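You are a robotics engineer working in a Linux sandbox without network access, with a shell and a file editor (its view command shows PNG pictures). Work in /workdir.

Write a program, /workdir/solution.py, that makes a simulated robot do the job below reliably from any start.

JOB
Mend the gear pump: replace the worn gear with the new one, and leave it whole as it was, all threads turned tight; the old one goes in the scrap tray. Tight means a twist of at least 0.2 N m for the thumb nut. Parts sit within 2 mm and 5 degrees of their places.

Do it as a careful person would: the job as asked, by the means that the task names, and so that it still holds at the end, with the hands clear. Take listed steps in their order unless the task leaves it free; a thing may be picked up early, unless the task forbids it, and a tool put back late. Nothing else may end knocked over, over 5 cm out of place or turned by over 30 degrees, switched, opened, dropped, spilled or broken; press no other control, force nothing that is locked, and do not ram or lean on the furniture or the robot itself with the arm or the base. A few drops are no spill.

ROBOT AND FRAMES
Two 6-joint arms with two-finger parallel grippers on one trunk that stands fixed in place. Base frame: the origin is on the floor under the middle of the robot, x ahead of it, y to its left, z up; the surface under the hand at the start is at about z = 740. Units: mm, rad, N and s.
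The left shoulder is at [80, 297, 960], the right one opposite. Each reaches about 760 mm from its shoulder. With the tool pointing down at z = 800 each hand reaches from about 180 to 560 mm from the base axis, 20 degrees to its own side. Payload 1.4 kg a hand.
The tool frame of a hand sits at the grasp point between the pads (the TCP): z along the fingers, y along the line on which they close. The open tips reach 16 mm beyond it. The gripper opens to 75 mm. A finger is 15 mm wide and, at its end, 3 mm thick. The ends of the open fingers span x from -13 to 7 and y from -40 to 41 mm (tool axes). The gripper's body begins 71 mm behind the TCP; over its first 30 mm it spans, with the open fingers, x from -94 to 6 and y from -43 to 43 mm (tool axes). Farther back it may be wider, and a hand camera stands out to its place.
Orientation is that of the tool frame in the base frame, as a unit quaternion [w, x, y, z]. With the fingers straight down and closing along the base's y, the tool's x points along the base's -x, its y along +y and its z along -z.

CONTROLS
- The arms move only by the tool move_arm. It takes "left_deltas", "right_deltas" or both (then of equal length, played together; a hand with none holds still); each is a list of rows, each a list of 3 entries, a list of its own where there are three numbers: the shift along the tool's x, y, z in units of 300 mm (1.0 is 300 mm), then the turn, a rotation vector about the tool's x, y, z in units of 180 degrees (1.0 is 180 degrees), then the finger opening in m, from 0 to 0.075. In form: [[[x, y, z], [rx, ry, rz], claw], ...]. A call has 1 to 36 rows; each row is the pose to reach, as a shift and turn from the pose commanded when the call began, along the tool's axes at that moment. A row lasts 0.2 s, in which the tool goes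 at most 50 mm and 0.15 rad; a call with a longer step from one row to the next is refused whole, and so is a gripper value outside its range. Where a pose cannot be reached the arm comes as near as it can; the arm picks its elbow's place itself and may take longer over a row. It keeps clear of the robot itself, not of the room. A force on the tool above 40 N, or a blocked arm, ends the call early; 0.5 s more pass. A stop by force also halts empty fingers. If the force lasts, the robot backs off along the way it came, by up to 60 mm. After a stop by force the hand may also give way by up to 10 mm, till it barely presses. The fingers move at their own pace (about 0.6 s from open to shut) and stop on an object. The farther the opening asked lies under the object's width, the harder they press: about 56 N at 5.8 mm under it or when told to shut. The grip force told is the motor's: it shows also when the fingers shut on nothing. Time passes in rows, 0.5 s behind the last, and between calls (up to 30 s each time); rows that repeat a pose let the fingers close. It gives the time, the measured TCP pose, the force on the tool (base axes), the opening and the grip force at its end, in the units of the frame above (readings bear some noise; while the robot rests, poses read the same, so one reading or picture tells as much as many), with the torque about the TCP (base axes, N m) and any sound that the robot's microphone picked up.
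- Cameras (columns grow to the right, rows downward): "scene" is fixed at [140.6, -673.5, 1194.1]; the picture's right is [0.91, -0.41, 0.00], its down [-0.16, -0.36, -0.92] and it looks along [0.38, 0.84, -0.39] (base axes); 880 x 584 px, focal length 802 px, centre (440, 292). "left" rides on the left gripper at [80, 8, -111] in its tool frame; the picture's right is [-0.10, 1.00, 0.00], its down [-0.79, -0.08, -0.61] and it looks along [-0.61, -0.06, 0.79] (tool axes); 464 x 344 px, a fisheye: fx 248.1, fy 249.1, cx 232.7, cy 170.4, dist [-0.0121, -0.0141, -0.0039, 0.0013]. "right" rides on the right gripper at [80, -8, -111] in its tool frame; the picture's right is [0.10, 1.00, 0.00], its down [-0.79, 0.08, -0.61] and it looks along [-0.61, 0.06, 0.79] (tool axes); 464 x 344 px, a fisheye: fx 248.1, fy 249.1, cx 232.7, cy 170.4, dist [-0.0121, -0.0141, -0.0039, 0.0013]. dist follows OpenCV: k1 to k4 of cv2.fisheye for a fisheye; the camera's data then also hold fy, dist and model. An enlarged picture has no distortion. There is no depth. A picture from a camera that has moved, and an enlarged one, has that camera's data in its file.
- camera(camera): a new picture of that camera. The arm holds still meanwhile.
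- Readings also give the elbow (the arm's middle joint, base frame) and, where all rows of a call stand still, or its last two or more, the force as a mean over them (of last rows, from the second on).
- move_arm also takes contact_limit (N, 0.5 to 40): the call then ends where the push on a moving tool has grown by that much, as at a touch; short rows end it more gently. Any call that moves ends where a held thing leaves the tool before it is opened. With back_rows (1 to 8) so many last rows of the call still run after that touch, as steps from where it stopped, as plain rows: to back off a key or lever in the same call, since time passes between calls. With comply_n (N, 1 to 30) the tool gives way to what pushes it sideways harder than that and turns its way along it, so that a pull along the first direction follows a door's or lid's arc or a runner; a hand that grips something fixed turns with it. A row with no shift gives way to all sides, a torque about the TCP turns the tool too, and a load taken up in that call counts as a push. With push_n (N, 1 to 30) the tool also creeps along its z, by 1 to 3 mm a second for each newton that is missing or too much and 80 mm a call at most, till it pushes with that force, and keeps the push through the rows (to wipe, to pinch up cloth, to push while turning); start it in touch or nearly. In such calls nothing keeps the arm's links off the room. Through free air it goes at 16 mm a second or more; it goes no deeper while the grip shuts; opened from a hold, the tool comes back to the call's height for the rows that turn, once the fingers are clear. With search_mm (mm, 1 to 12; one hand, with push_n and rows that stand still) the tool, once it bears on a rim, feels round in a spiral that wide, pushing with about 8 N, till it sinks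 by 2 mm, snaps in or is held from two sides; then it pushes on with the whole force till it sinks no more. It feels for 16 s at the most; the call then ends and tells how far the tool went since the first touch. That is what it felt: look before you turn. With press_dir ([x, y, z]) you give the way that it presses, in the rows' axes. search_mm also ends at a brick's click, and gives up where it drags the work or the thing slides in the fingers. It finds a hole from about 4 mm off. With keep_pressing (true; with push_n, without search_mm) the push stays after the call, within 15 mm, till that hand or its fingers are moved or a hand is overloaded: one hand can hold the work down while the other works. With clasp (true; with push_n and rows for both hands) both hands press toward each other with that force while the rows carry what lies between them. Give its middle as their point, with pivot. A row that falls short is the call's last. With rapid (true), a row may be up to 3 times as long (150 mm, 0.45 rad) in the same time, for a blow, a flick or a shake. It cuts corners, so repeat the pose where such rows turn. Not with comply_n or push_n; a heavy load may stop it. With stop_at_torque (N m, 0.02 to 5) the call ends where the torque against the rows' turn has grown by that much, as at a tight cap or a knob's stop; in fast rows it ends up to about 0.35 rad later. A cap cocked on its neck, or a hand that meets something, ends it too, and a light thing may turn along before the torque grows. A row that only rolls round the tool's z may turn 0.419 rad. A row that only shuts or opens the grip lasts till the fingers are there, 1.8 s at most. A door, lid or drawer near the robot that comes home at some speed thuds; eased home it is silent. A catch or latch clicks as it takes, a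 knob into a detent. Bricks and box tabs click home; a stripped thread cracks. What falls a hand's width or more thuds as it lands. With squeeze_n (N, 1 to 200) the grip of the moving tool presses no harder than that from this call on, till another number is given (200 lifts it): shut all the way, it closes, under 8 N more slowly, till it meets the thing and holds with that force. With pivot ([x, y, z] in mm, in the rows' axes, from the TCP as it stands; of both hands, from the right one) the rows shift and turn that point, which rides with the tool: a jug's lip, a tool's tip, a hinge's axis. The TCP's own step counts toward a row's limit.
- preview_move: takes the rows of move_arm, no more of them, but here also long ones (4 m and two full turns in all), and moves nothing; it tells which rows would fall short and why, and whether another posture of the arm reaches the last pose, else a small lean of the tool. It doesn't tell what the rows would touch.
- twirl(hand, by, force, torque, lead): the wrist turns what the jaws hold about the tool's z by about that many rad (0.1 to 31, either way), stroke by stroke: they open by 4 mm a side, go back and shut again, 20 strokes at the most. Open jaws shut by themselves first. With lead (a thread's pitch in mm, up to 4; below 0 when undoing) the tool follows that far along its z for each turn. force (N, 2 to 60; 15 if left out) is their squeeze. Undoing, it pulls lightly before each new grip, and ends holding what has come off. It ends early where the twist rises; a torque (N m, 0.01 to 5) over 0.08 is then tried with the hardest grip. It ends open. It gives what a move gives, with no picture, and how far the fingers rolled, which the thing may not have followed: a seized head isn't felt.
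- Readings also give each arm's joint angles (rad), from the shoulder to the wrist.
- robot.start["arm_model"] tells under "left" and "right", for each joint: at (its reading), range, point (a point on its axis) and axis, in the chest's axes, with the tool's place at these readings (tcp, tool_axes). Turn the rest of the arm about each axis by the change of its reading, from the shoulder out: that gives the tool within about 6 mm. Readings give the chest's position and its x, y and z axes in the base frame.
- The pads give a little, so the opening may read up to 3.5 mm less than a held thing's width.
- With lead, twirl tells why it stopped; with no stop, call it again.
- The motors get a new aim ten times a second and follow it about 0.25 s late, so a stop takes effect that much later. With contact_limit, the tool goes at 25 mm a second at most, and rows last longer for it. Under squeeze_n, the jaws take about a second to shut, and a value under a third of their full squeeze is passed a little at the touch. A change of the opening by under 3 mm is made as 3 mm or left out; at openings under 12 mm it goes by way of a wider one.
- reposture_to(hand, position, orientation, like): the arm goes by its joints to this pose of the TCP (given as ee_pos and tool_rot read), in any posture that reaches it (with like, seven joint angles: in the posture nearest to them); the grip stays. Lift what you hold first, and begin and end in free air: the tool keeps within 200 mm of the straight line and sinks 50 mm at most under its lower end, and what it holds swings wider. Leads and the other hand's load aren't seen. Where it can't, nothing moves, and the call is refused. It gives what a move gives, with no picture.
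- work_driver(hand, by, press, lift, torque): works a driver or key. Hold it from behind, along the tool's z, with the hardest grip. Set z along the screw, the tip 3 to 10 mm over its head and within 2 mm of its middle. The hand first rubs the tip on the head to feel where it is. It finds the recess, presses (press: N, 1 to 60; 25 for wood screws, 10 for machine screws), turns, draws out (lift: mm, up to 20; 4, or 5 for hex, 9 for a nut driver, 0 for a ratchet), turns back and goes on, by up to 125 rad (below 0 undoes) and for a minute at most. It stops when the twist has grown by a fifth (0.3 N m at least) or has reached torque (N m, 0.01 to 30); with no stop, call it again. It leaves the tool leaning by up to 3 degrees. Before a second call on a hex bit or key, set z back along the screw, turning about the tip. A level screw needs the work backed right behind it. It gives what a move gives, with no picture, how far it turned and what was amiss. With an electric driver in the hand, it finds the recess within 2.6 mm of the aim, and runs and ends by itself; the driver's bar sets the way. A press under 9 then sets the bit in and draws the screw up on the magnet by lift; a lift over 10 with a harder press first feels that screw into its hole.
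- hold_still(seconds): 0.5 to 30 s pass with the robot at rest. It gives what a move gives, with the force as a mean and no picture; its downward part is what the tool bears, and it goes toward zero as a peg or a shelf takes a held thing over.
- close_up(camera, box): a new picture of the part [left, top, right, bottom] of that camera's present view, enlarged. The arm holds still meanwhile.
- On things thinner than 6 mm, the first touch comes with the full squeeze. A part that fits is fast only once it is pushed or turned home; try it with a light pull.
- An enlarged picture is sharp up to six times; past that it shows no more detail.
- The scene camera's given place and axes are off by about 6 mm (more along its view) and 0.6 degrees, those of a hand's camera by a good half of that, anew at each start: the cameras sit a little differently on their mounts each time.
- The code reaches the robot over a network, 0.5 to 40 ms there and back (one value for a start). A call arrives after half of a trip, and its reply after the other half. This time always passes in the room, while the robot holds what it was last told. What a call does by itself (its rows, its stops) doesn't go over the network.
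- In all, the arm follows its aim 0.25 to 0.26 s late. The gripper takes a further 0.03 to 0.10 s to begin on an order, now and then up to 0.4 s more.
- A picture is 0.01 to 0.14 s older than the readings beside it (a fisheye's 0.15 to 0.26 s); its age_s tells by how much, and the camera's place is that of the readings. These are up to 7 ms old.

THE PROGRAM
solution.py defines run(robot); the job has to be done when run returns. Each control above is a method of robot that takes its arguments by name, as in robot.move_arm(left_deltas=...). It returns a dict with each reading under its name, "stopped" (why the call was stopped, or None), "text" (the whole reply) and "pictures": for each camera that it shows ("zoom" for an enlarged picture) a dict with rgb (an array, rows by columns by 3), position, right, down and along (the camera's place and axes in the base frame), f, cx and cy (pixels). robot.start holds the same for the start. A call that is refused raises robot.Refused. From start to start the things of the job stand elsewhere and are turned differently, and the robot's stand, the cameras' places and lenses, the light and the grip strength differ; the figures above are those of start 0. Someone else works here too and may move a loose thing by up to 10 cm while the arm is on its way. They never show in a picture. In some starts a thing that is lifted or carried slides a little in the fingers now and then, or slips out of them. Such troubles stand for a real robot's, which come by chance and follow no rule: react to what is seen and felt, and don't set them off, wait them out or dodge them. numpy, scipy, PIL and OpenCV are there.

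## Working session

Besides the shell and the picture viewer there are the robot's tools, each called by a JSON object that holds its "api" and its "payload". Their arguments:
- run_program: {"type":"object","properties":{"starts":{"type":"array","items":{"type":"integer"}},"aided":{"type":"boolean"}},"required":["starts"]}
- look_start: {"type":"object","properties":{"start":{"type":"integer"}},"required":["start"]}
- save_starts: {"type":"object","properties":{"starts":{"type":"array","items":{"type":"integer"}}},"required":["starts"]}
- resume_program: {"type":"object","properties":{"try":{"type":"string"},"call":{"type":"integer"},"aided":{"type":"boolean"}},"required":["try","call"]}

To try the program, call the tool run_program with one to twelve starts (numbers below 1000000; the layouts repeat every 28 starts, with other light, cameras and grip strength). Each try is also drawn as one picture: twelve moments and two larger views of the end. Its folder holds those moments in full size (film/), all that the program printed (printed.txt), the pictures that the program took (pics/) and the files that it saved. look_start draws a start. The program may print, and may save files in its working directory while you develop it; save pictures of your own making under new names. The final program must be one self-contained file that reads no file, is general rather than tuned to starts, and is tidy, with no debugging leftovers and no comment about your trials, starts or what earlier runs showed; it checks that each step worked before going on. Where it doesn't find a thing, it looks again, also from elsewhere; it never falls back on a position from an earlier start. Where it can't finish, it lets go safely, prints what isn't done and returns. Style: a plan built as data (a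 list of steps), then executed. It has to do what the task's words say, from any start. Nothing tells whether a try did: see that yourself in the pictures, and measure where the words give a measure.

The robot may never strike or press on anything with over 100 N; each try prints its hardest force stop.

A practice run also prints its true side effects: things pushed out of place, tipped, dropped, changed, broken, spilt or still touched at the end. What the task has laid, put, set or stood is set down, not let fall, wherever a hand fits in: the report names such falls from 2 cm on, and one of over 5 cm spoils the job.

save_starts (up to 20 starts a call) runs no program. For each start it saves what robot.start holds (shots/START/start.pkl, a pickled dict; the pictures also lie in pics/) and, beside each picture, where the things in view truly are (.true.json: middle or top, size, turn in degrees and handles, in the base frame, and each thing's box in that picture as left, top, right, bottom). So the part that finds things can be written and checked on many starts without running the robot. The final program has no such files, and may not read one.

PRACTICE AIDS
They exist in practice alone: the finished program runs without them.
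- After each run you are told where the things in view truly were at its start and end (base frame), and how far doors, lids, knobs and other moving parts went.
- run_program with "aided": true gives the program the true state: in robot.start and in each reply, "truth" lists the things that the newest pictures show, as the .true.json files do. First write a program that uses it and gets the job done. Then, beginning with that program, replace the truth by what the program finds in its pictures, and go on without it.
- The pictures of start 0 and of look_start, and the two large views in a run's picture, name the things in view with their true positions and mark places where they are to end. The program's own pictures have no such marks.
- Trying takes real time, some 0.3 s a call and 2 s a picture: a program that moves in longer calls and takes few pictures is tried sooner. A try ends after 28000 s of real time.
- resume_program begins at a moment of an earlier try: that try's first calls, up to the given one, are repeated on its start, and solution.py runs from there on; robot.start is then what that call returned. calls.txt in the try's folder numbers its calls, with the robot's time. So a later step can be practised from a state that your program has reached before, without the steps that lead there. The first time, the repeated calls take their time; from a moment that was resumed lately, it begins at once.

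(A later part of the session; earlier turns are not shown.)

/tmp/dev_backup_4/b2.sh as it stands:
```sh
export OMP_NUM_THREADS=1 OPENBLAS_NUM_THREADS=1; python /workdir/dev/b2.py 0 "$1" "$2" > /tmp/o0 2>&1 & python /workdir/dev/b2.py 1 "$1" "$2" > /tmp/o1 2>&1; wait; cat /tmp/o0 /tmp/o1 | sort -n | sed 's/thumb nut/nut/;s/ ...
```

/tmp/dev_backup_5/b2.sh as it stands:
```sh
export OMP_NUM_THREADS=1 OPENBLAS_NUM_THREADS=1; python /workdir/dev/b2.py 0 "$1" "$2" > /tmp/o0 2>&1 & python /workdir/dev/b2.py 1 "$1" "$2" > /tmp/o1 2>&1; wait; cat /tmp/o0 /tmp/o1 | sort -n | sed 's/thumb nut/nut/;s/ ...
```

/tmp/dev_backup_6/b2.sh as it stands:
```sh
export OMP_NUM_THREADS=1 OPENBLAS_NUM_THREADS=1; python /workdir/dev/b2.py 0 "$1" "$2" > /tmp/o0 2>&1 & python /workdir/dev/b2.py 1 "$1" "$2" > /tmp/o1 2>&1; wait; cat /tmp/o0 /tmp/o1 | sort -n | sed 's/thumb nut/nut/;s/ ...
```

View /tmp/m.png

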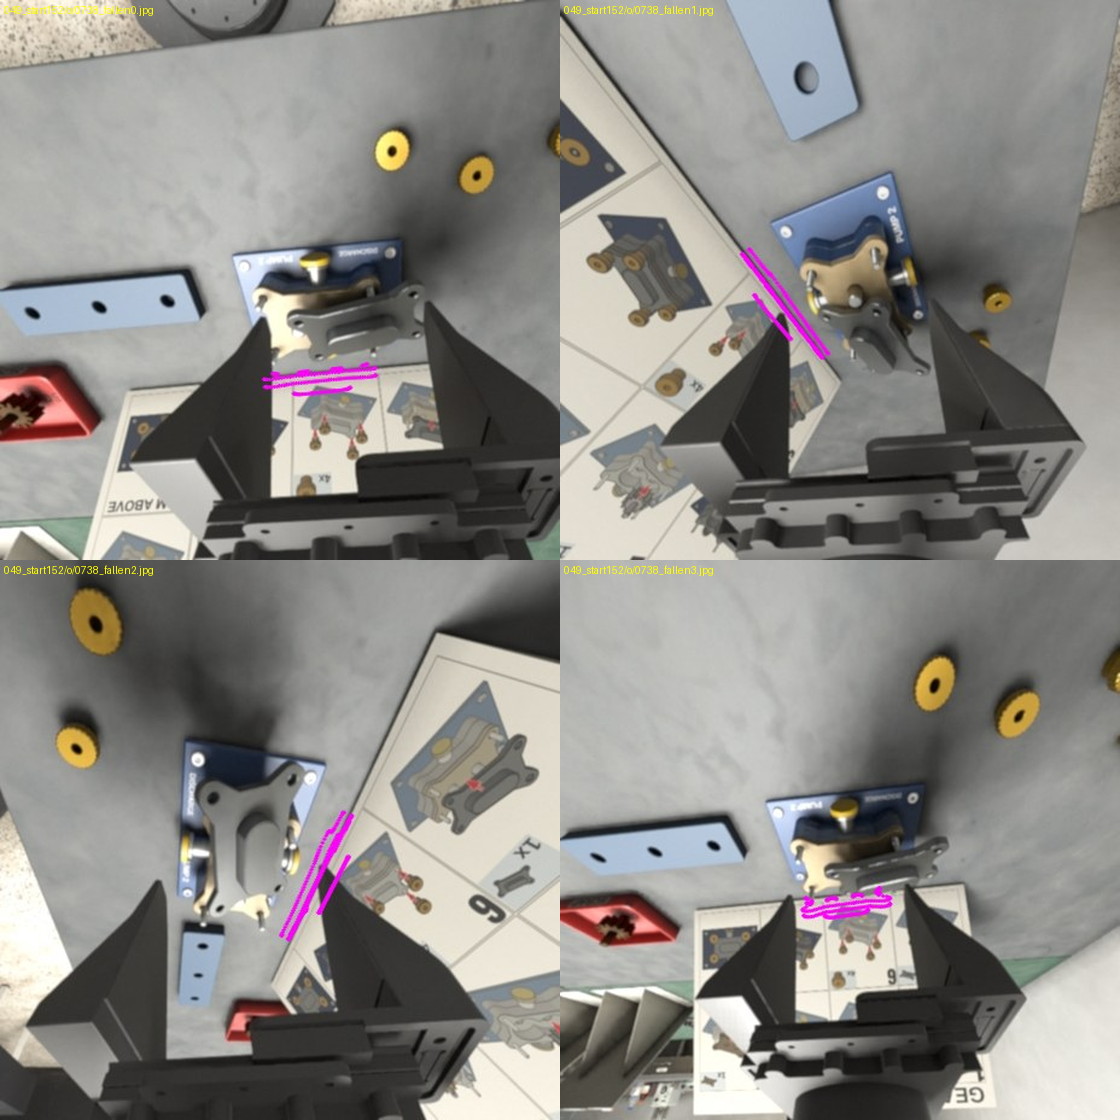

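```bash
cd /workdir/dev; cat bench.py; time bash b2.sh "cover,wear plate" 032,041,042,045,049 | cut -c1-170
```

```text
__name__='x';exec(open('/tmp/c2.py').read())
import time
def marks(run):
    return {int(m.group(1)):int(m.group(2)) for m in re.finditer(r'MARK call (\d+) t \S+ next step (\d+)',open(f'/workdir/runs/{run}/log.txt').read())}
def cases(runs,names):
  for r in runs:
    for d in sorted(glob.glob(f'/workdir/runs/{r}*')):
        run=d.split('/')[-1];files=sorted(glob.glob(d+'/o/*_fallen0.pkl'))
        L=[l for l in open(d+'/log.txt') if l.startswith('  fallen')]
        seen={}
        for f,l in zip(files,L):
            name=re.match(r'  fallen (.*?) \d',l).group(1);n=int(f.split('/')[-1][:4])
            if name not in names: continue
            M=marks(run);m=max(k for k in M if k<=n)
            seen[m,name]=seen.get((m,name),0)+1
            if seen[m,name]>2: continue
            yield run,n,m,name,f,l.strip()
def setup(run,n,m,name,f):
    job=state(run,m);arm=job.left
    views=[loadv(f.replace('fallen0',f'fallen{k}'))[0] for k in range(4)];_,old,_,bl=loadv(f)
    if np.allclose(arm.table_colour,0):
        pic=loadpic(sorted(glob.glob(f'/workdir/runs/{run}/pics/*_left.png'))[2]);v=View(pic,given(pic))
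        arm.table_colours=[table_colour(v,hand_clouds(v.place@inverse(arm.mount),75))]
    names={id(HOUSING):'pump',id(HOLDER):'gear holder',id(TRAY):'scrap tray',id(PLATE):'wear plate',id(COVER):'cover',id(NUT):'thumb nut',id(GEAR):'new gear'}
    others=[]
    for s,p in bl:
        t=Thing(names[id(s)]);t.frame=p;t.lost=False;others.append(t)
        if s is GEAR and np.linalg.norm(p[:2,3]-bl[0][1][:2,3])<25: t.kind=KINDS['sound gear']
    job.things=others;job.pump=others[0];job.left.held=job.right.held=None
    return job,arm,views,Thing(name),old,bl
Still running in the background as job /tmp/bash_jobs.1000/4d1c42db25ca (pid 12092).
```

```bash
tail -n +30 /tmp/bash_jobs.1000/4d1c42db25ca/stdout | sed 's/wear plate/plate/g' | cut -c1-150; cp /tmp/o0 /tmp/base0; cp /tmp/o1 /tmp/base1
```

```text
    return job,arm,views,Thing(name),old,bl
0 032_116 568 FOUND cover 0.43 1602 at [541.2 139.62 813.97] tilt 3 colour 1.00 23s | 0.43 1601 at [541.21 139.6 813.98] tilt 3
1 032_116 641 FOUND plate 0.51 1270 at [553.65 124.86 786.31] tilt 1 colour 0.93 20s | 0.52 1271 at [553.64 124.9 786.36] tilt 1
2 041_118 449 FOUND plate 0.60 1384 at [342.35 99.66 746.79] tilt 3 colour 0.93 16s | 0.60 1384 at [342.36 99.67 746.8 ] tilt 3
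3 041_118 466 FOUND plate 0.79 1391 at [341.4 100.66 748.22] tilt 3 colour 0.96 17s | 0.79 1390 at [341.41 100.66 748.23] tilt 3
4 041_120 339 FOUND plate 0.67 1331 at [299.74 170.85 746.91] tilt 5 colour 0.97 17s | 0.67 1331 at [299.74 170.85 746.94] tilt 5
5 041_120 356 FOUND plate 0.68 1320 at [298.81 171.01 747.29] tilt 4 colour 0.95 17s | 0.68 1316 at [298.8 170.99 747.29] tilt 4
6 041_120 591 FOUND plate 0.69 1265 at [321.61 97.57 748.25] tilt 5 colour 0.87 17s | 0.70 1265 at [321.62 97.58 748.28] tilt 5
7 041_120 609 FOUND plate 0.71 1334 at [320.73 97.9 749.38] tilt 5 colour 0.97 17s | 0.71 1335 at [320.74 97.9 749.38] tilt 5
8 041_123 412 FOUND plate 0.45 1394 at [533.04 226.51 813.77] tilt 1 colour 0.98 17s | 0.46 1394 at [533.04 226.5 813.77] tilt 1
9 041_124 392 FOUND cover 0.52 1596 at [407.98 143.3 751.54] tilt 4 colour 0.80 21s | 0.52 1597 at [407.98 143.3 751.54] tilt 4
10 041_124 416 FOUND cover 0.56 1609 at [407.53 143.86 752.14] tilt 4 colour 0.75 21s | 0.56 1607 at [407.53 143.87 752.13] tilt 3
11 041_126 626 FOUND cover 0.49 1479 at [386.28 280.58 796.76] tilt 1 colour 1.00 22s | 0.50 1479 at [386.27 280.58 796.76] tilt 1
12 041_127 410 FOUND plate 0.50 1373 at [428.37 204.84 784.7 ] tilt 43 colour 1.00 16s | 0.52 1374 at [428.36 204.83 784.79] tilt 43
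13 041_127 427 FOUND plate 0.62 1370 at [428.89 205.77 784.59] tilt 43 colour 0.99 16s | 0.63 1370 at [428.9 205.76 784.59] tilt 43
14 042_128 491 FOUND cover 0.40 1374 at [400.59 238.16 791.71] tilt 61 colour 0.98 21s | 0.40 1373 at [400.64 238.17 791.68] tilt 61
15 042_128 508 FOUND cover 0.46 1532 at [401.12 238.33 791.97] tilt 62 colour 0.97 21s | 0.47 1532 at [401.15 238.32 791.94] tilt 62
16 042_128 830 FOUND plate 0.42 1131 at [443. 182.52 785.36] tilt 1 colour 0.97 17s | 0.43 1130 at [443.01 182.5 785.33] tilt 1
17 042_128 852 lost plate 0.30 1142 at [590.03 234.5 768.65] tilt 53 colour 0.08 17s | 0.26 1143 at [590.39 204.75 776.89] tilt 55
18 042_129 553 FOUND plate 0.46 1135 at [491.35 231.69 786.24] tilt 1 colour 0.98 16s | 0.46 1145 at [491.4 231.53 786.08] tilt 1
19 042_129 578 lost plate 0.32 1291 at [268.93 44.36 771.25] tilt 54 colour 0.58 16s | 0.33 1154 at [266.25 -72.78 785.45] tilt 62
20 042_130 944 FOUND plate 0.42 1127 at [533.96 134.05 786.82] tilt 1 colour 0.96 17s | 0.42 1131 at [533.97 134. 786.8 ] tilt 1
21 042_130 969 lost plate 0.26 1386 at [318.82 -63.68 775.8 ] tilt 53 colour 0.51 16s | 0.13 946 at [ 322.51 -110.4 805.89] tilt 75
22 042_131 410 FOUND plate 0.53 1367 at [440.62 311.7 812.59] tilt 4 colour 0.99 17s | 0.53 1367 at [440.62 311.69 812.6 ] tilt 4
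23 042_131 820 FOUND plate 0.41 1152 at [434.57 287.68 786.71] tilt 1 colour 0.97 18s | 0.41 1152 at [434.6 287.51 786.53] tilt 1
24 042_131 844 lost plate 0.33 1155 at [ 217.45 -136.13 777.37] tilt 62 colour 0.64 17s | 0.41 951 at [228.73 -10.51 778.82] tilt 79
25 042_132 360 FOUND plate 0.76 1306 at [518.41 345.73 747.06] tilt 4 colour 0.96 17s | 0.77 1306 at [518.4 345.73 747.09] tilt 4
26 042_132 377 FOUND plate 0.77 1320 at [517.11 345.98 747.4 ] tilt 4 colour 0.97 18s | 0.77 1379 at [517.13 345.98 747.39] tilt 4
27 042_132 617 FOUND plate 0.47 1141 at [494.38 229.13 786.52] tilt 1 colour 0.95 18s | 0.48 1133 at [494.41 229.01 786.37] tilt 1
28 042_132 642 lost plate 0.37 917 at [582.86 34.31 783.48] tilt 48 colour 0.14 17s | 0.00 0 at [0. 0. 4.] tilt 0
29 042_133 386 lost cover 0.29 959 at [262.38 63.38 791.55] tilt 123 colour 0.49 21s | 0.29 960 at [262.3 63.18 791.69] tilt 123
30 042_133 428 FOUND plate 0.59 1305 at [542.35 215.9 749.2 ] tilt 6 colour 0.98 18s | 0.59 1305 at [542.34 215.89 749.24] tilt 6
31 042_133 445 FOUND plate 0.69 1380 at [541.69 216.14 749.09] tilt 6 colour 0.94 18s | 0.69 1380 at [541.69 216.14 749.11] tilt 6
32 042_134 456 FOUND cover 0.51 1447 at [549.68 144.42 808.03] tilt 34 colour 0.99 21s | 0.51 1448 at [549.67 144.41 808.03] tilt 34
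33 042_135 347 FOUND cover 0.42 1284 at [461.18 289.32 751.02] tilt 4 colour 0.97 20s | 0.42 1283 at [461.17 289.32 751.01] tilt 4
34 042_135 364 FOUND cover 0.47 1421 at [458.37 289.75 751.92] tilt 4 colour 0.99 21s | 0.46 1421 at [458.36 289.75 751.92] tilt 4
35 042_135 840 FOUND plate 0.57 1109 at [434.67 185.61 786.3 ] tilt 1 colour 0.98 17s | 0.58 1124 at [434.66 185.6 786.3 ] tilt 1
36 042_135 865 lost plate 0.33 1174 at [ 208.96 -193.97 794.04] tilt 62 colour 0.51 16s | 0.35 965 at [ 225.65 -127.82 803.25] tilt 78
37 042_136 389 FOUND plate 0.66 1367 at [483.31 55.79 748.03] tilt 3 colour 0.97 16s | 0.67 1367 at [483.3 55.79 748.03] tilt 3
38 042_136 864 FOUND plate 0.49 1128 at [497.68 180.48 785.13] tilt 1 colour 0.99 17s | 0.50 1128 at [497.7 180.45 785.11] tilt 1
39 042_136 890 lost plate 0.36 960 at [266.75 -34.14 774.5 ] tilt 85 colour 0.02 17s | 0.37 961 at [266.79 -27.38 774.36] tilt 85
40 042_137 674 FOUND plate 0.45 1108 at [506.08 142.64 786.23] tilt 1 colour 0.99 18s | 0.46 1108 at [506.12 142.61 786.21] tilt 1
41 042_137 698 lost plate 0.29 1387 at [ 262.28 -243.99 792.75] tilt 55 colour 0.74 17s | 0.29 1288 at [ 276.2 -316.88 769.02] tilt 56
42 045_142 649 FOUND cover 0.39 1583 at [533.9 175.97 816.04] tilt 1 colour 1.00 22s | 0.39 1048 at [629.46 164.33 762.58] tilt 133
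43 045_142 666 lost cover 0.38 1190 at [627.59 191.7 768.74] tilt 130 colour 0.89 22s | 0.39 1187 at [623.49 183.96 772.9 ] tilt 129
44 045_147 522 FOUND cover 0.45 1545 at [335.17 274.7 768.39] tilt 22 colour 0.99 21s | 0.45 1544 at [335.16 274.7 768.38] tilt 22
45 045_147 539 FOUND cover 0.61 1589 at [334.68 273.77 768.09] tilt 22 colour 0.93 22s | 0.61 1595 at [334.68 273.78 768.1 ] tilt 22
46 045_148 427 FOUND cover 0.52 1413 at [411.93 289.61 750.68] tilt 4 colour 0.97 20s | 0.52 1412 at [411.92 289.6 750.7 ] tilt 4
47 045_148 444 FOUND cover 0.59 1508 at [410.59 288.63 752.5 ] tilt 4 colour 0.99 21s | 0.59 1507 at [410.59 288.63 752.51] tilt 4
48 045_148 759 FOUND cover 0.42 1407 at [429.73 267.28 752.52] tilt 6 colour 0.96 21s | 0.43 1407 at [429.73 267.29 752.53] tilt 6
49 045_148 776 FOUND cover 0.53 1528 at [428.86 267.9 753.81] tilt 5 colour 0.98 21s | 0.53 1528 at [428.86 267.89 753.8 ] tilt 5
50 045_149 446 FOUND plate 0.60 1333 at [405.5 -12.47 746.64] tilt 5 colour 0.93 16s | 0.60 1333 at [405.5 -12.47 746.65] tilt 5
51 045_149 463 FOUND plate 0.72 1354 at [405.32 -11.99 748. ] tilt 5 colour 0.98 16s | 0.72 1354 at [405.32 -11.99 748.02] tilt 5
52 045_151 426 FOUND plate 0.64 1324 at [502.99 333.75 746.99] tilt 6 colour 0.89 16s | 0.64 1325 at [502.98 333.74 747.03] tilt 6
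53 045_151 443 FOUND plate 0.79 1366 at [502.66 333.43 746.98] tilt 6 colour 0.98 16s | 0.80 1360 at [502.66 333.43 746.99] tilt 6
54 049_152 625 FOUND plate 0.72 1404 at [368.86 42.04 745.43] tilt 0 colour 0.99 15s | 0.72 1404 at [368.85 42.04 745.45] tilt 0
55 049_152 738 FOUND cover 0.44 1039 at [569.7 205.18 775.3 ] tilt 59 colour 0.99 20s | 0.42 1054 at [570.77 170.73 774.68] tilt 59
56 049_152 755 lost cover 0.31 943 at [559.51 195.69 780.61] tilt 127 colour 0.93 20s | 0.29 1011 at [560.51 213.94 779.71] tilt 125
57 049_154 637 FOUND cover 0.65 1593 at [282.71 96.23 749.77] tilt 1 colour 1.00 19s | 0.65 1593 at [282.71 96.23 749.77] tilt 1
58 049_156 1582 FOUND cover 0.49 1574 at [445.58 181.62 816.19] tilt 1 colour 1.00 20s | 0.49 1574 at [445.57 181.63 816.2 ] tilt 1
59 049_157 437 FOUND plate 0.71 1355 at [400.34 291.1 747.07] tilt 4 colour 0.97 15s | 0.71 1355 at [400.35 291.1 747.08] tilt 4
60 049_157 454 FOUND plate 0.72 1379 at [400.18 290.85 747.44] tilt 4 colour 0.86 17s | 0.73 1376 at [400.19 290.84 747.45] tilt 4
61 049_157 758 FOUND cover 0.44 1469 at [487.3 220.99 797.45] tilt 0 colour 1.00 19s | 0.44 1470 at [487.28 220.99 797.48] tilt 0
62 049_157 775 FOUND cover 0.57 1490 at [489.79 221.64 797.45] tilt 1 colour 1.00 19s | 0.58 1492 at [489.79 221.63 797.44] tilt 1
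63 049_159 311 FOUND cover 0.50 1563 at [364.99 203.41 752.3 ] tilt 8 colour 0.83 19s | 0.50 1561 at [364.99 203.4 752.27] tilt 8
64 049_159 328 FOUND cover 0.55 1589 at [364.06 203.12 753.79] tilt 6 colour 0.82 21s | 0.55 1589 at [364.07 203.12 753.78] tilt 6
65 049_159 626 lost cover 0.28 1181 at [562.08 362.51 776.73] tilt 62 colour 1.00 18s | 0.32 897 at [552.51 383.28 783.92] tilt 127
66 049_159 643 lost cover 0.36 887 at [550.24 347.37 784.31] tilt 128 colour 1.00 20s | 0.39 1057 at [563.15 333.59 764.04] tilt 126
67 049_161 415 FOUND cover 0.42 1586 at [456.39 167.03 795.79] tilt 22 colour 0.98 19s | 0.42 1587 at [456.39 167.01 795.79] tilt 22
68 049_161 432 FOUND cover 0.58 1590 at [456.81 166.55 795.6 ] tilt 21 colour 0.94 19s | 0.59 1592 at [456.81 166.55 795.59] tilt 21
69 049_161 500 FOUND plate 0.60 1399 at [427.03 39.97 753.51] tilt 11 colour 0.95 15s | 0.60 1386 at [426.99 39.94 753.55] tilt 11
70 049_161 517 FOUND plate 0.64 1405 at [426.62 40.8 754.79] tilt 10 colour 0.95 15s | 0.64 1403 at [426.61 40.8 754.81] tilt 10
```

```bash
cd /workdir; ls; ls dev; wc -l dev/*.py; cat dev/go.sh dev/final.sh dev/drop.sh dev/b2.sh
```

```text
dev
pics
runs
shots
solution.py
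start0
arm.py
b2.py
b2.sh
base.py
bench.py
build.sh
cam.py
dbg.py
devrun.py
drop.sh
drops.py
ed.py
env.py
final.sh
geo.py
go.sh
job.py
log.py
main.py
mont.py
off.py
offjob.py
shapes.py
show.sh
stats.py
steps.py
things.py
vision.py
x.py
   311 dev/arm.py
    21 dev/b2.py
    24 dev/base.py
    30 dev/bench.py
    46 dev/cam.py
    16 dev/dbg.py
    32 dev/devrun.py
    16 dev/drops.py
     9 dev/ed.py
    26 dev/env.py
   176 dev/geo.py
   582 dev/job.py
    34 dev/log.py
    35 dev/main.py
    10 dev/mont.py
     8 dev/off.py
     6 dev/offjob.py
   150 dev/shapes.py
    20 dev/stats.py
   393 dev/steps.py
   267 dev/things.py
   198 dev/vision.py
     2 dev/x.py
  2412 total
#!/bin/bash
# go.sh new LAST [DROPS] | go.sh RUN CALL LAST [DROPS] [FIRST]
cd /workdir/dev
if [ "$1" = new ]; then echo -e "def run(robot):\n    rng = np.random.default_rng(int(robot.start['pictures']['left']['rgb'].sum()))\n    _DROPS.update(${3:-[]}); job = Job(Counting(robot)); log('DROPS', _DROPS)\n    play(job, 0, $2)" > /tmp/r.py
else echo -e "def run(robot):\n    job, index = restore(robot, '$1', $2); _DROPS.update(${4:-[]})\n    play(upgrade(job), ${5:-index}, $3)" > /tmp/r.py; fi
./build.sh job.py steps.py main.py devrun.py /tmp/r.py; python -m pyflakes ../solution.py 2>/dev/null | grep -v "imported but\|redefinition"
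cd /tmp; python -c "import runpy; runpy.run_path('/workdir/solution.py')" && echo built
#!/bin/bash
cd /workdir/dev
cat geo.py shapes.py vision.py arm.py things.py job.py steps.py main.py | grep -v '#DEV' > ../solution.py
python -m pyflakes ../solution.py; grep -n 'log(\|shot(\|mark(\|_R\[' ../solution.py | grep -v 'np.log\|landmark('
cd /tmp; python -c "import runpy; runpy.run_path('/workdir/solution.py')" && wc -l /workdir/solution.py
#!/bin/bash
# drop.sh "dict run -> (markcall, slipcall, getter, pos)"  : resumes after a slip; chooses by the time
cd /workdir/dev
cat > /tmp/r.py <<P
def run(robot):
    job, index = restore(robot, '$1', $2); job = upgrade(job); _R[0].n = $3
    thing = $4
    for arm in (job.left, job.right):
        arm.take_readings(robot.start); arm.held = None; arm.effort = np.zeros(3); arm.opening = min(arm.width, 75); arm.take_up_command(arm.read)
    job.left.parked = False
    thing.seat = None; thing.frame = pose($5); thing.lost = thing.astray = True; job.update_pump()
    play(job, index, ${6:-index + 1})
P
./build.sh job.py steps.py main.py devrun.py /tmp/r.py
cd /tmp; python -c "import runpy; runpy.run_path('/workdir/solution.py')" && echo built
export OMP_NUM_THREADS=1 OPENBLAS_NUM_THREADS=1; python /workdir/dev/b2.py 0 "$1" "$2" > /tmp/o0 2>&1 & python /workdir/dev/b2.py 1 "$1" "$2" > /tmp/o1 2>&1; wait; cat /tmp/o0 /tmp/o1 | sort -n | sed 's/thumb nut/nut/;s/fallen //;s/taken False//;s/  */ /g'
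```

```bash
cd /workdir/dev; cat things.py
```

```text
# ---------------------------------------------------------------- things

# A grip suits a range of tilts (degrees). The fingers open by play more than its width, close at a height on the
# thing's axis or by aside beside it, across that axis unless endwise, and their tips reach below that point.
# Where the hand can't lean as it should, they may meet a flat thing at a slant, or roll about a round one (degrees).
Grip = namedtuple("Grip", "tilts height width below endwise aside slant play roll", defaults=[False, 0, 0, 20, 0])
NUT_GRIPS = [Grip((0, 135), 19.5, 25, 8), Grip((135, 180), 7, 15, 5), Grip((15, 150), 19.5, 25, 3), Grip((55, 125), 12, 24, 7, True)]
GEAR_GRIPS = [Grip((0, 60), 46, 12, 11), Grip((60, 180), 21, 41, 10), Grip((15, 130), 44, 12, 4), Grip((40, 180), 21, 41, 3),
              Grip((120, 180), 5, 12, 3)]
PLATE_GRIPS = [Grip((0, 90), 5.5, 56, 3.5), Grip((10, 90), 4, 56, 3, slant=14), Grip((20, 90), 4, 56, 3, slant=26),
               Grip((0, 90), 5.5, 56, 3.5, aside=22), Grip((0, 90), 5.5, 56, 3.5, aside=-22)]
COVER_GRIPS = [Grip((0, 90), 18.5, 26, 8.5), *PLATE_GRIPS, Grip((90, 180), 4, 56, 8, aside=14), Grip((90, 180), 4, 56, 4, slant=20)]

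# tint: hue against the table's (redness, blueness); period: the turn after which it looks the same;
# rests: the tilts in which it can lie; topples: tilts from which it sinks to one of those; weight in N;
# grips: the best first; entry: how far it slides into its seat; tinted: the heights between which it has its tint.
Kind = namedtuple("Kind", "shape tint period rests topples weight grips entry tinted", defaults=[(0,), (), 0, [None], 0, (-1, 99)])
BLUE, RED, BRASS, BROWN, BEIGE, GREY = (-0.08, 0.12), (0.3, -0.02), (0.07, -0.22), (0.15, -0.15), (0.05, -0.11), None
KINDS = {
    "pump": Kind(HOUSING, BLUE, np.pi),
    "gear holder": Kind(HOLDER, BLUE, np.pi),
    "scrap tray": Kind(TRAY, RED, np.pi),
    "cover": Kind(COVER, GREY, np.pi, (0, 180), (20, 72), 5.0, COVER_GRIPS, 20),
    "wear plate": Kind(PLATE, BEIGE, np.pi, (0,), (20,), 1.0, PLATE_GRIPS, 28),
    "thumb nut": Kind(NUT, BRASS, 0, (0, 71, 90, 180), (108,), 0.6, NUT_GRIPS, 12),
    "worn gear": Kind(GEAR, BROWN, np.pi / 6, (0, 38, 90, 123), (108,), 2.3, GEAR_GRIPS, 20),
}
KINDS["new gear"] = KINDS["worn gear"]._replace(tint=BRASS, tinted=(10.5, 31.5))
KINDS["sound gear"] = KINDS["worn gear"]._replace(tint=GREY)
TURNED_OVER = pose([0, 0, 8], turn([0, np.pi, 0]))


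class Thing:
    """frame is where it was last seen, and seat its pose in the pump for as long as it sits there.

    It is astray from a fall till it rests on the bare table or in the hand again.
    """

    def __init__(self, name, seat=None):
        self.name, self.kind, self.seat = name, KINDS[name], seat
        self.shape, self.round = self.kind.shape, self.kind.period < 1
        self.parts = [(self.shape, pose())]
        self.frame, self.grip = None, self.kind.grips[0]
        self.lost, self.astray, self.failed_grasps = seat is None, False, []

    @property
    def middle(self):
        return apply(self.frame, self.shape.centre)

    @property
    def face_up(self):
        """Its frame, turned over if it lies upside down."""
        return self.frame @ TURNED_OVER if tilt_of(self.frame) > 90 else self.frame

    def seen_at(self, frame):
        """Notes its frame; of the two that look alike for a flat thing, the one that is less turned."""
        if self.frame is not None and not self.round and frame[:2, 1] @ self.frame[:2, 1] < 0:
            frame = frame @ upright((0, 0, 0), np.pi)
        self.frame, self.lost = frame, False

    def resting(self, axes, point):
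        """Its frame when it rests with these axes on a level top, with its centre over point."""
        centre, lowest = axes @ self.shape.centre, (self.shape.points @ axes[2]).min()
        return pose(np.asarray(point) - [centre[0], centre[1], lowest if axes[2, 2] < 0.99 else 0], axes)

    def poses(self, point):
        """All the ways in which it may rest at a point, in coarse steps."""
        for tilt in np.radians(self.kind.rests):
            yaws = np.radians(range(0, 360, 15)) if np.sin(tilt) > 0.1 else [0]
            for yaw in yaws:
                for phase in np.arange(0, self.kind.period or 0.1, np.radians(15 if yaw or tilt else 7.5)):
                    yield self.resting(turn([0, 0, yaw]) @ turn([0, tilt, 0]) @ turn([0, 0, phase]), point)

    def tumbles(self):
        """All the ways in which a fall may have left it turned, in coarse steps."""
        for tilt in np.radians(range(0, 181 if self.round else 76, 15)):
            for lean in np.linspace(0, 2 * np.pi, max(1, int(24 * np.sin(tilt))), endpoint=False):
                for spin in np.arange(0, max(self.kind.period - 0.1, 0.1), np.radians(15)):
                    yield turn([tilt * np.cos(lean), tilt * np.sin(lean), 0]) @ turn([0, 0, spin])

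    def cloud(self, frame):
        return apply(frame, np.vstack([apply(place, shape.points[::3]) for shape, place in self.parts]))

    def grips(self):
        """The grips that suit it as it lies: with wide open fingers first, then for tight places."""
        suited = [grip for grip in self.kind.grips if grip.tilts[0] <= tilt_of(self.frame) <= grip.tilts[1]]
        rolls = (0, -20, 20, -40, 40) if self.round and 15 < tilt_of(self.frame) < 165 else (0,)
        return [grip._replace(play=play, roll=roll) for roll in rolls for grip in suited for play in (20, 9)]

    def opening(self):
        return min(75, self.grip.width + self.grip.play)

    def grasp(self, yaw, pitch, rise=0.0):
        """The tool's pose for taking it, with the yaw nearest to the given one at which the fingers fit it."""
        grip, lean, slant = self.grip, None, 0
        if not self.round:
            slant = np.clip(np.arcsin(self.face_up[2, 0]), -np.radians(grip.slant), np.radians(grip.slant))
            face = self.face_up @ pose(axes=turn([0, slant, 0]))
            yaw += wrap(yaw_of(face) + np.pi / 2 - yaw, np.pi)
            lean = face[:3, :3] @ turn([0, 0, -yaw_of(face)]) if tilt_of(face) > 3 else None
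        elif 15 < tilt_of(self.frame) < 165:
            yaw += wrap(np.arctan2(self.frame[1, 2], self.frame[0, 2]) + grip.endwise * np.pi / 2 - yaw, np.pi)
            lean = turn(self.frame[:3, 2] * np.radians(grip.roll))
        below = grip.below + grip.width / 2 * abs(np.sin(slant))
        depth = 16 - (below - max(6.5 * np.sin(pitch), -4 * np.sin(pitch))) / np.cos(pitch)
        point = [-grip.aside * np.cos(yaw), -grip.aside * np.sin(yaw), rise]
        return pose(apply(self.frame, [0, 0, grip.height]), lean) @ tool_pose(point, yaw, pitch, depth)


class Spot:
    """A place on a level top, where a thing is to rest at a tilt (degrees), turned in any way."""

    period, hover = 0, 30

    def __init__(self, point, tilt=0):
        self.point, self.tilt = np.array(point, float), tilt

    def frame_for(self, thing, frame):
        hinge = unit(cross(UP, frame[:3, 2]))
        return thing.resting(turn(hinge * np.radians(self.tilt - tilt_of(frame))) @ frame[:3, :3], self.point)


class Seat:
    """A part's pose in the pump; it also fits there when turned by a multiple of period."""

    def __init__(self, pump, local, period):
        self.pump, self.local, self.period = pump, local, period
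        self.hover = 80 - local[2, 3]

    @property
    def point(self):
        return apply(self.pump.frame, self.local[:3, 3])

    def frame_for(self, thing, frame):
        off = wrap(yaw_of(self.pump.frame @ self.local) - yaw_of(frame), self.period) if self.period else 0
        return upright(self.point, yaw_of(frame) + off)


# ---------------------------------------------------------------- the table from above

CELL = 4.0
CELLS = np.stack(np.meshgrid(np.arange(160, 740, CELL), np.arange(-620, 640, CELL), [TABLE], indexing="ij"), -1)[:, :, 0]


def log_colours(view):
    return np.log(cv2.GaussianBlur(view.rgb.astype(np.float32), (0, 0), 0.8) + 8)


def uncovered(view, clouds):
    """For each pixel, whether none of the convex clouds of points covers it."""
    free = np.ones(view.rgb.shape[:2], np.uint8)
    for cloud in clouds:
        cv2.fillConvexPoly(free, cv2.convexHull(np.rint(view.project(cloud)).astype(np.int32)), 0)
    return cv2.erode(free, np.ones((7, 7), np.uint8)).astype(np.float32)


def table_colour(view, hidden):
    pixels = view.project(CELLS[8:-40:3, 50:-10:3])
    return np.median(sample(log_colours(view), pixels)[sample(uncovered(view, hidden), pixels) > 0.9], 0)


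def tints(view, table, hidden=()):
    """For each pixel: redness, blueness and lightness against the table's colour, whether it is free of the
    hidden clouds, and whether glare has bleached it."""
    colour = log_colours(view) - table
    return np.dstack([colour[..., 0] - colour[..., 1], colour[..., 2] - colour[..., 1], colour.mean(2),
                      uncovered(view, hidden), view.rgb.max(2) > 248]).astype(np.float32)


def from_above(view, image, height):
    return sample(image, view.project(CELLS + height * UP))


def looks_bare(tint):
    return (np.hypot(tint[..., 0], tint[..., 1]) < 0.05) & (tint[..., 2] > -0.4) & (tint[..., 2] < 0.25)


def colour_match(tint, kind):
    along = tint[..., :2] @ unit(kind.tint)
    match = np.clip(along / np.linalg.norm(kind.tint), 0, 1) * (along > 0.85 * np.hypot(tint[..., 0], tint[..., 1]))
    if kind.tint in (BRASS, BROWN):
        dull = np.degrees(np.arctan2(tint[..., 0], -tint[..., 1])) - 12 * tint[..., 2] > 40
        match *= dull == (kind.tint is BROWN)
    return match


def tinted(points, kind):
    return points[(points[:, 2] > kind.tinted[0]) & (points[:, 2] < kind.tinted[1])]


def colour_share(views, table, thing, frame, blockers):
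    """Which share of what the views show of a thing in this frame has its colour."""
    matches = [[]]
    for view in views:
        points = tinted(visible_edges(view, thing.parts, frame, blockers)[0], thing.kind)
        if len(points):
            tint = sample(tints(view, table), view.project(apply(frame, 0.8 * points + 0.2 * thing.shape.centre))[None])[0]
            match = np.hypot(tint[:, 0], tint[:, 1]) < 0.07 if thing.kind.tint is GREY else colour_match(tint, thing.kind) > 0.4
            matches.append(np.maximum(match, 0.65 * tint[:, 4]))
    return np.concatenate(matches).sum() / max(1, sum(map(len, matches)))


def likely_places(view, tint, kind, allowed, keep=3):
    """In which of the allowed cells a thing of this kind may lie, going by its colour and size: the best points first."""
    if kind.tint is GREY:
        match = np.clip(np.abs(tint[..., 2] - cv2.blur(tint[..., 2], (61, 61))) / 0.15, 0, 1)
    else:
        match = np.maximum(colour_match(tint, kind), 0.65 * tint[..., 4])
    match = from_above(view, (match * tint[..., 3]).astype(np.float32), min(kind.shape.centre[2], 22))
    half = kind.shape.box[1, :2] - 3
    steps = np.arange(-np.ceil(half.max() / CELL) - 6, np.ceil(half.max() / CELL) + 7) * CELL
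    offsets = np.stack(np.meshgrid(steps, steps, indexing="ij"), -1)
    yaws = np.radians(np.arange(-90, 90, 10)) if kind.period > 1 else [0.0]
    scores = []
    for yaw in yaws:
        beyond = (np.abs(offsets @ turn([0, 0, yaw])[:2, :2]) - half).max(-1)
        inside, around = beyond < 0, (beyond > 6) & (beyond < 20)
        scores.append(cv2.filter2D(match, -1, inside / inside.sum() - around / around.sum(), borderType=cv2.BORDER_CONSTANT))
    best = np.max(scores, 0)
    peaks = np.argwhere((best >= cv2.dilate(best, np.ones((11, 11), np.uint8))) & (best > 0.15) & allowed)
    peaks = sorted(map(tuple, peaks), key=lambda cell: -best[cell])[:keep]
    return [CELLS[cell] for cell in peaks]


def blobs(views, signs, points, size, keep=3):
    """Those of the points, at least size apart, at which most of the views' signs show the colour."""
    scores = np.zeros(len(points))
    for view, sign in zip(views, signs):
        blurred = cv2.GaussianBlur(sign.clip(0), (0, 0), size / 4 * view.scale(points.mean(0)))
        scores += np.sqrt(ndimage.map_coordinates(blurred, view.project(points).T[::-1], order=1))
    found = []
    while len(found) < keep and scores.max() > 1.2:
        found.append(points[scores.argmax()])
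        scores[np.linalg.norm(points - found[-1], axis=1) < size] = 0
    return found


def silhouette_fits(views, signs, thing, point):
    """For each way it may be turned, the frame near point in which a thing best covers its colour: (score, frame) pairs."""
    shape, half = thing.shape, int(thing.shape.radius / 2) + 4
    body = tinted(np.argwhere(shape.grid[::2, ::2, ::2])[:, ::-1] * 2 + shape.low, thing.kind) - shape.centre
    grid = np.stack(np.meshgrid(*[np.arange(-half, half + 1) * 2.0] * 2), -1)
    shifts, patches = box_points([-12] * 3, [12] * 3, [13] * 3), []
    for view, sign in zip(views, signs):
        ray = point - view.eye
        across = unit(cross(ray, view.place[:3, 1]))
        plane = np.array([across, cross(unit(ray), across)])
        patches.append((sample(sign, view.project(point + grid @ plane)), plane.T / 2, ray / (ray @ ray)))
    for axes in thing.tumbles():
        scores, turned = np.zeros(len(shifts)), body @ axes.T
        for patch, plane, depth in patches:
            columns, rows = np.int32(turned @ plane / (1 + turned @ depth)[:, None] + half + 0.5).clip(0, 2 * half).T
            silhouette = np.zeros_like(patch)
            silhouette[rows, columns] = 1
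            covered = cv2.filter2D(patch, -1, silhouette, borderType=cv2.BORDER_CONSTANT)
            scores += sample(covered, (shifts @ plane + half + 0.5)[None])[0]
        yield scores.max(), pose(point + shifts[scores.argmax()] - axes @ shape.centre, axes)


def hand_clouds(tool, opening):
    """The hand as three convex clouds of points: its body and its fingers."""
    points = hand_points(opening)
    fingers = points[(points[:, 2] > -53) & (np.abs(points[:, 1]) < opening / 2 + 25)]
    body = box_points((-98, -54, -100), (8, 54, -64), (4, 6, 2))
    return [apply(tool, cloud) for cloud in (body, fingers[fingers[:, 1] >= 0], fingers[fingers[:, 1] <= 0])]
```

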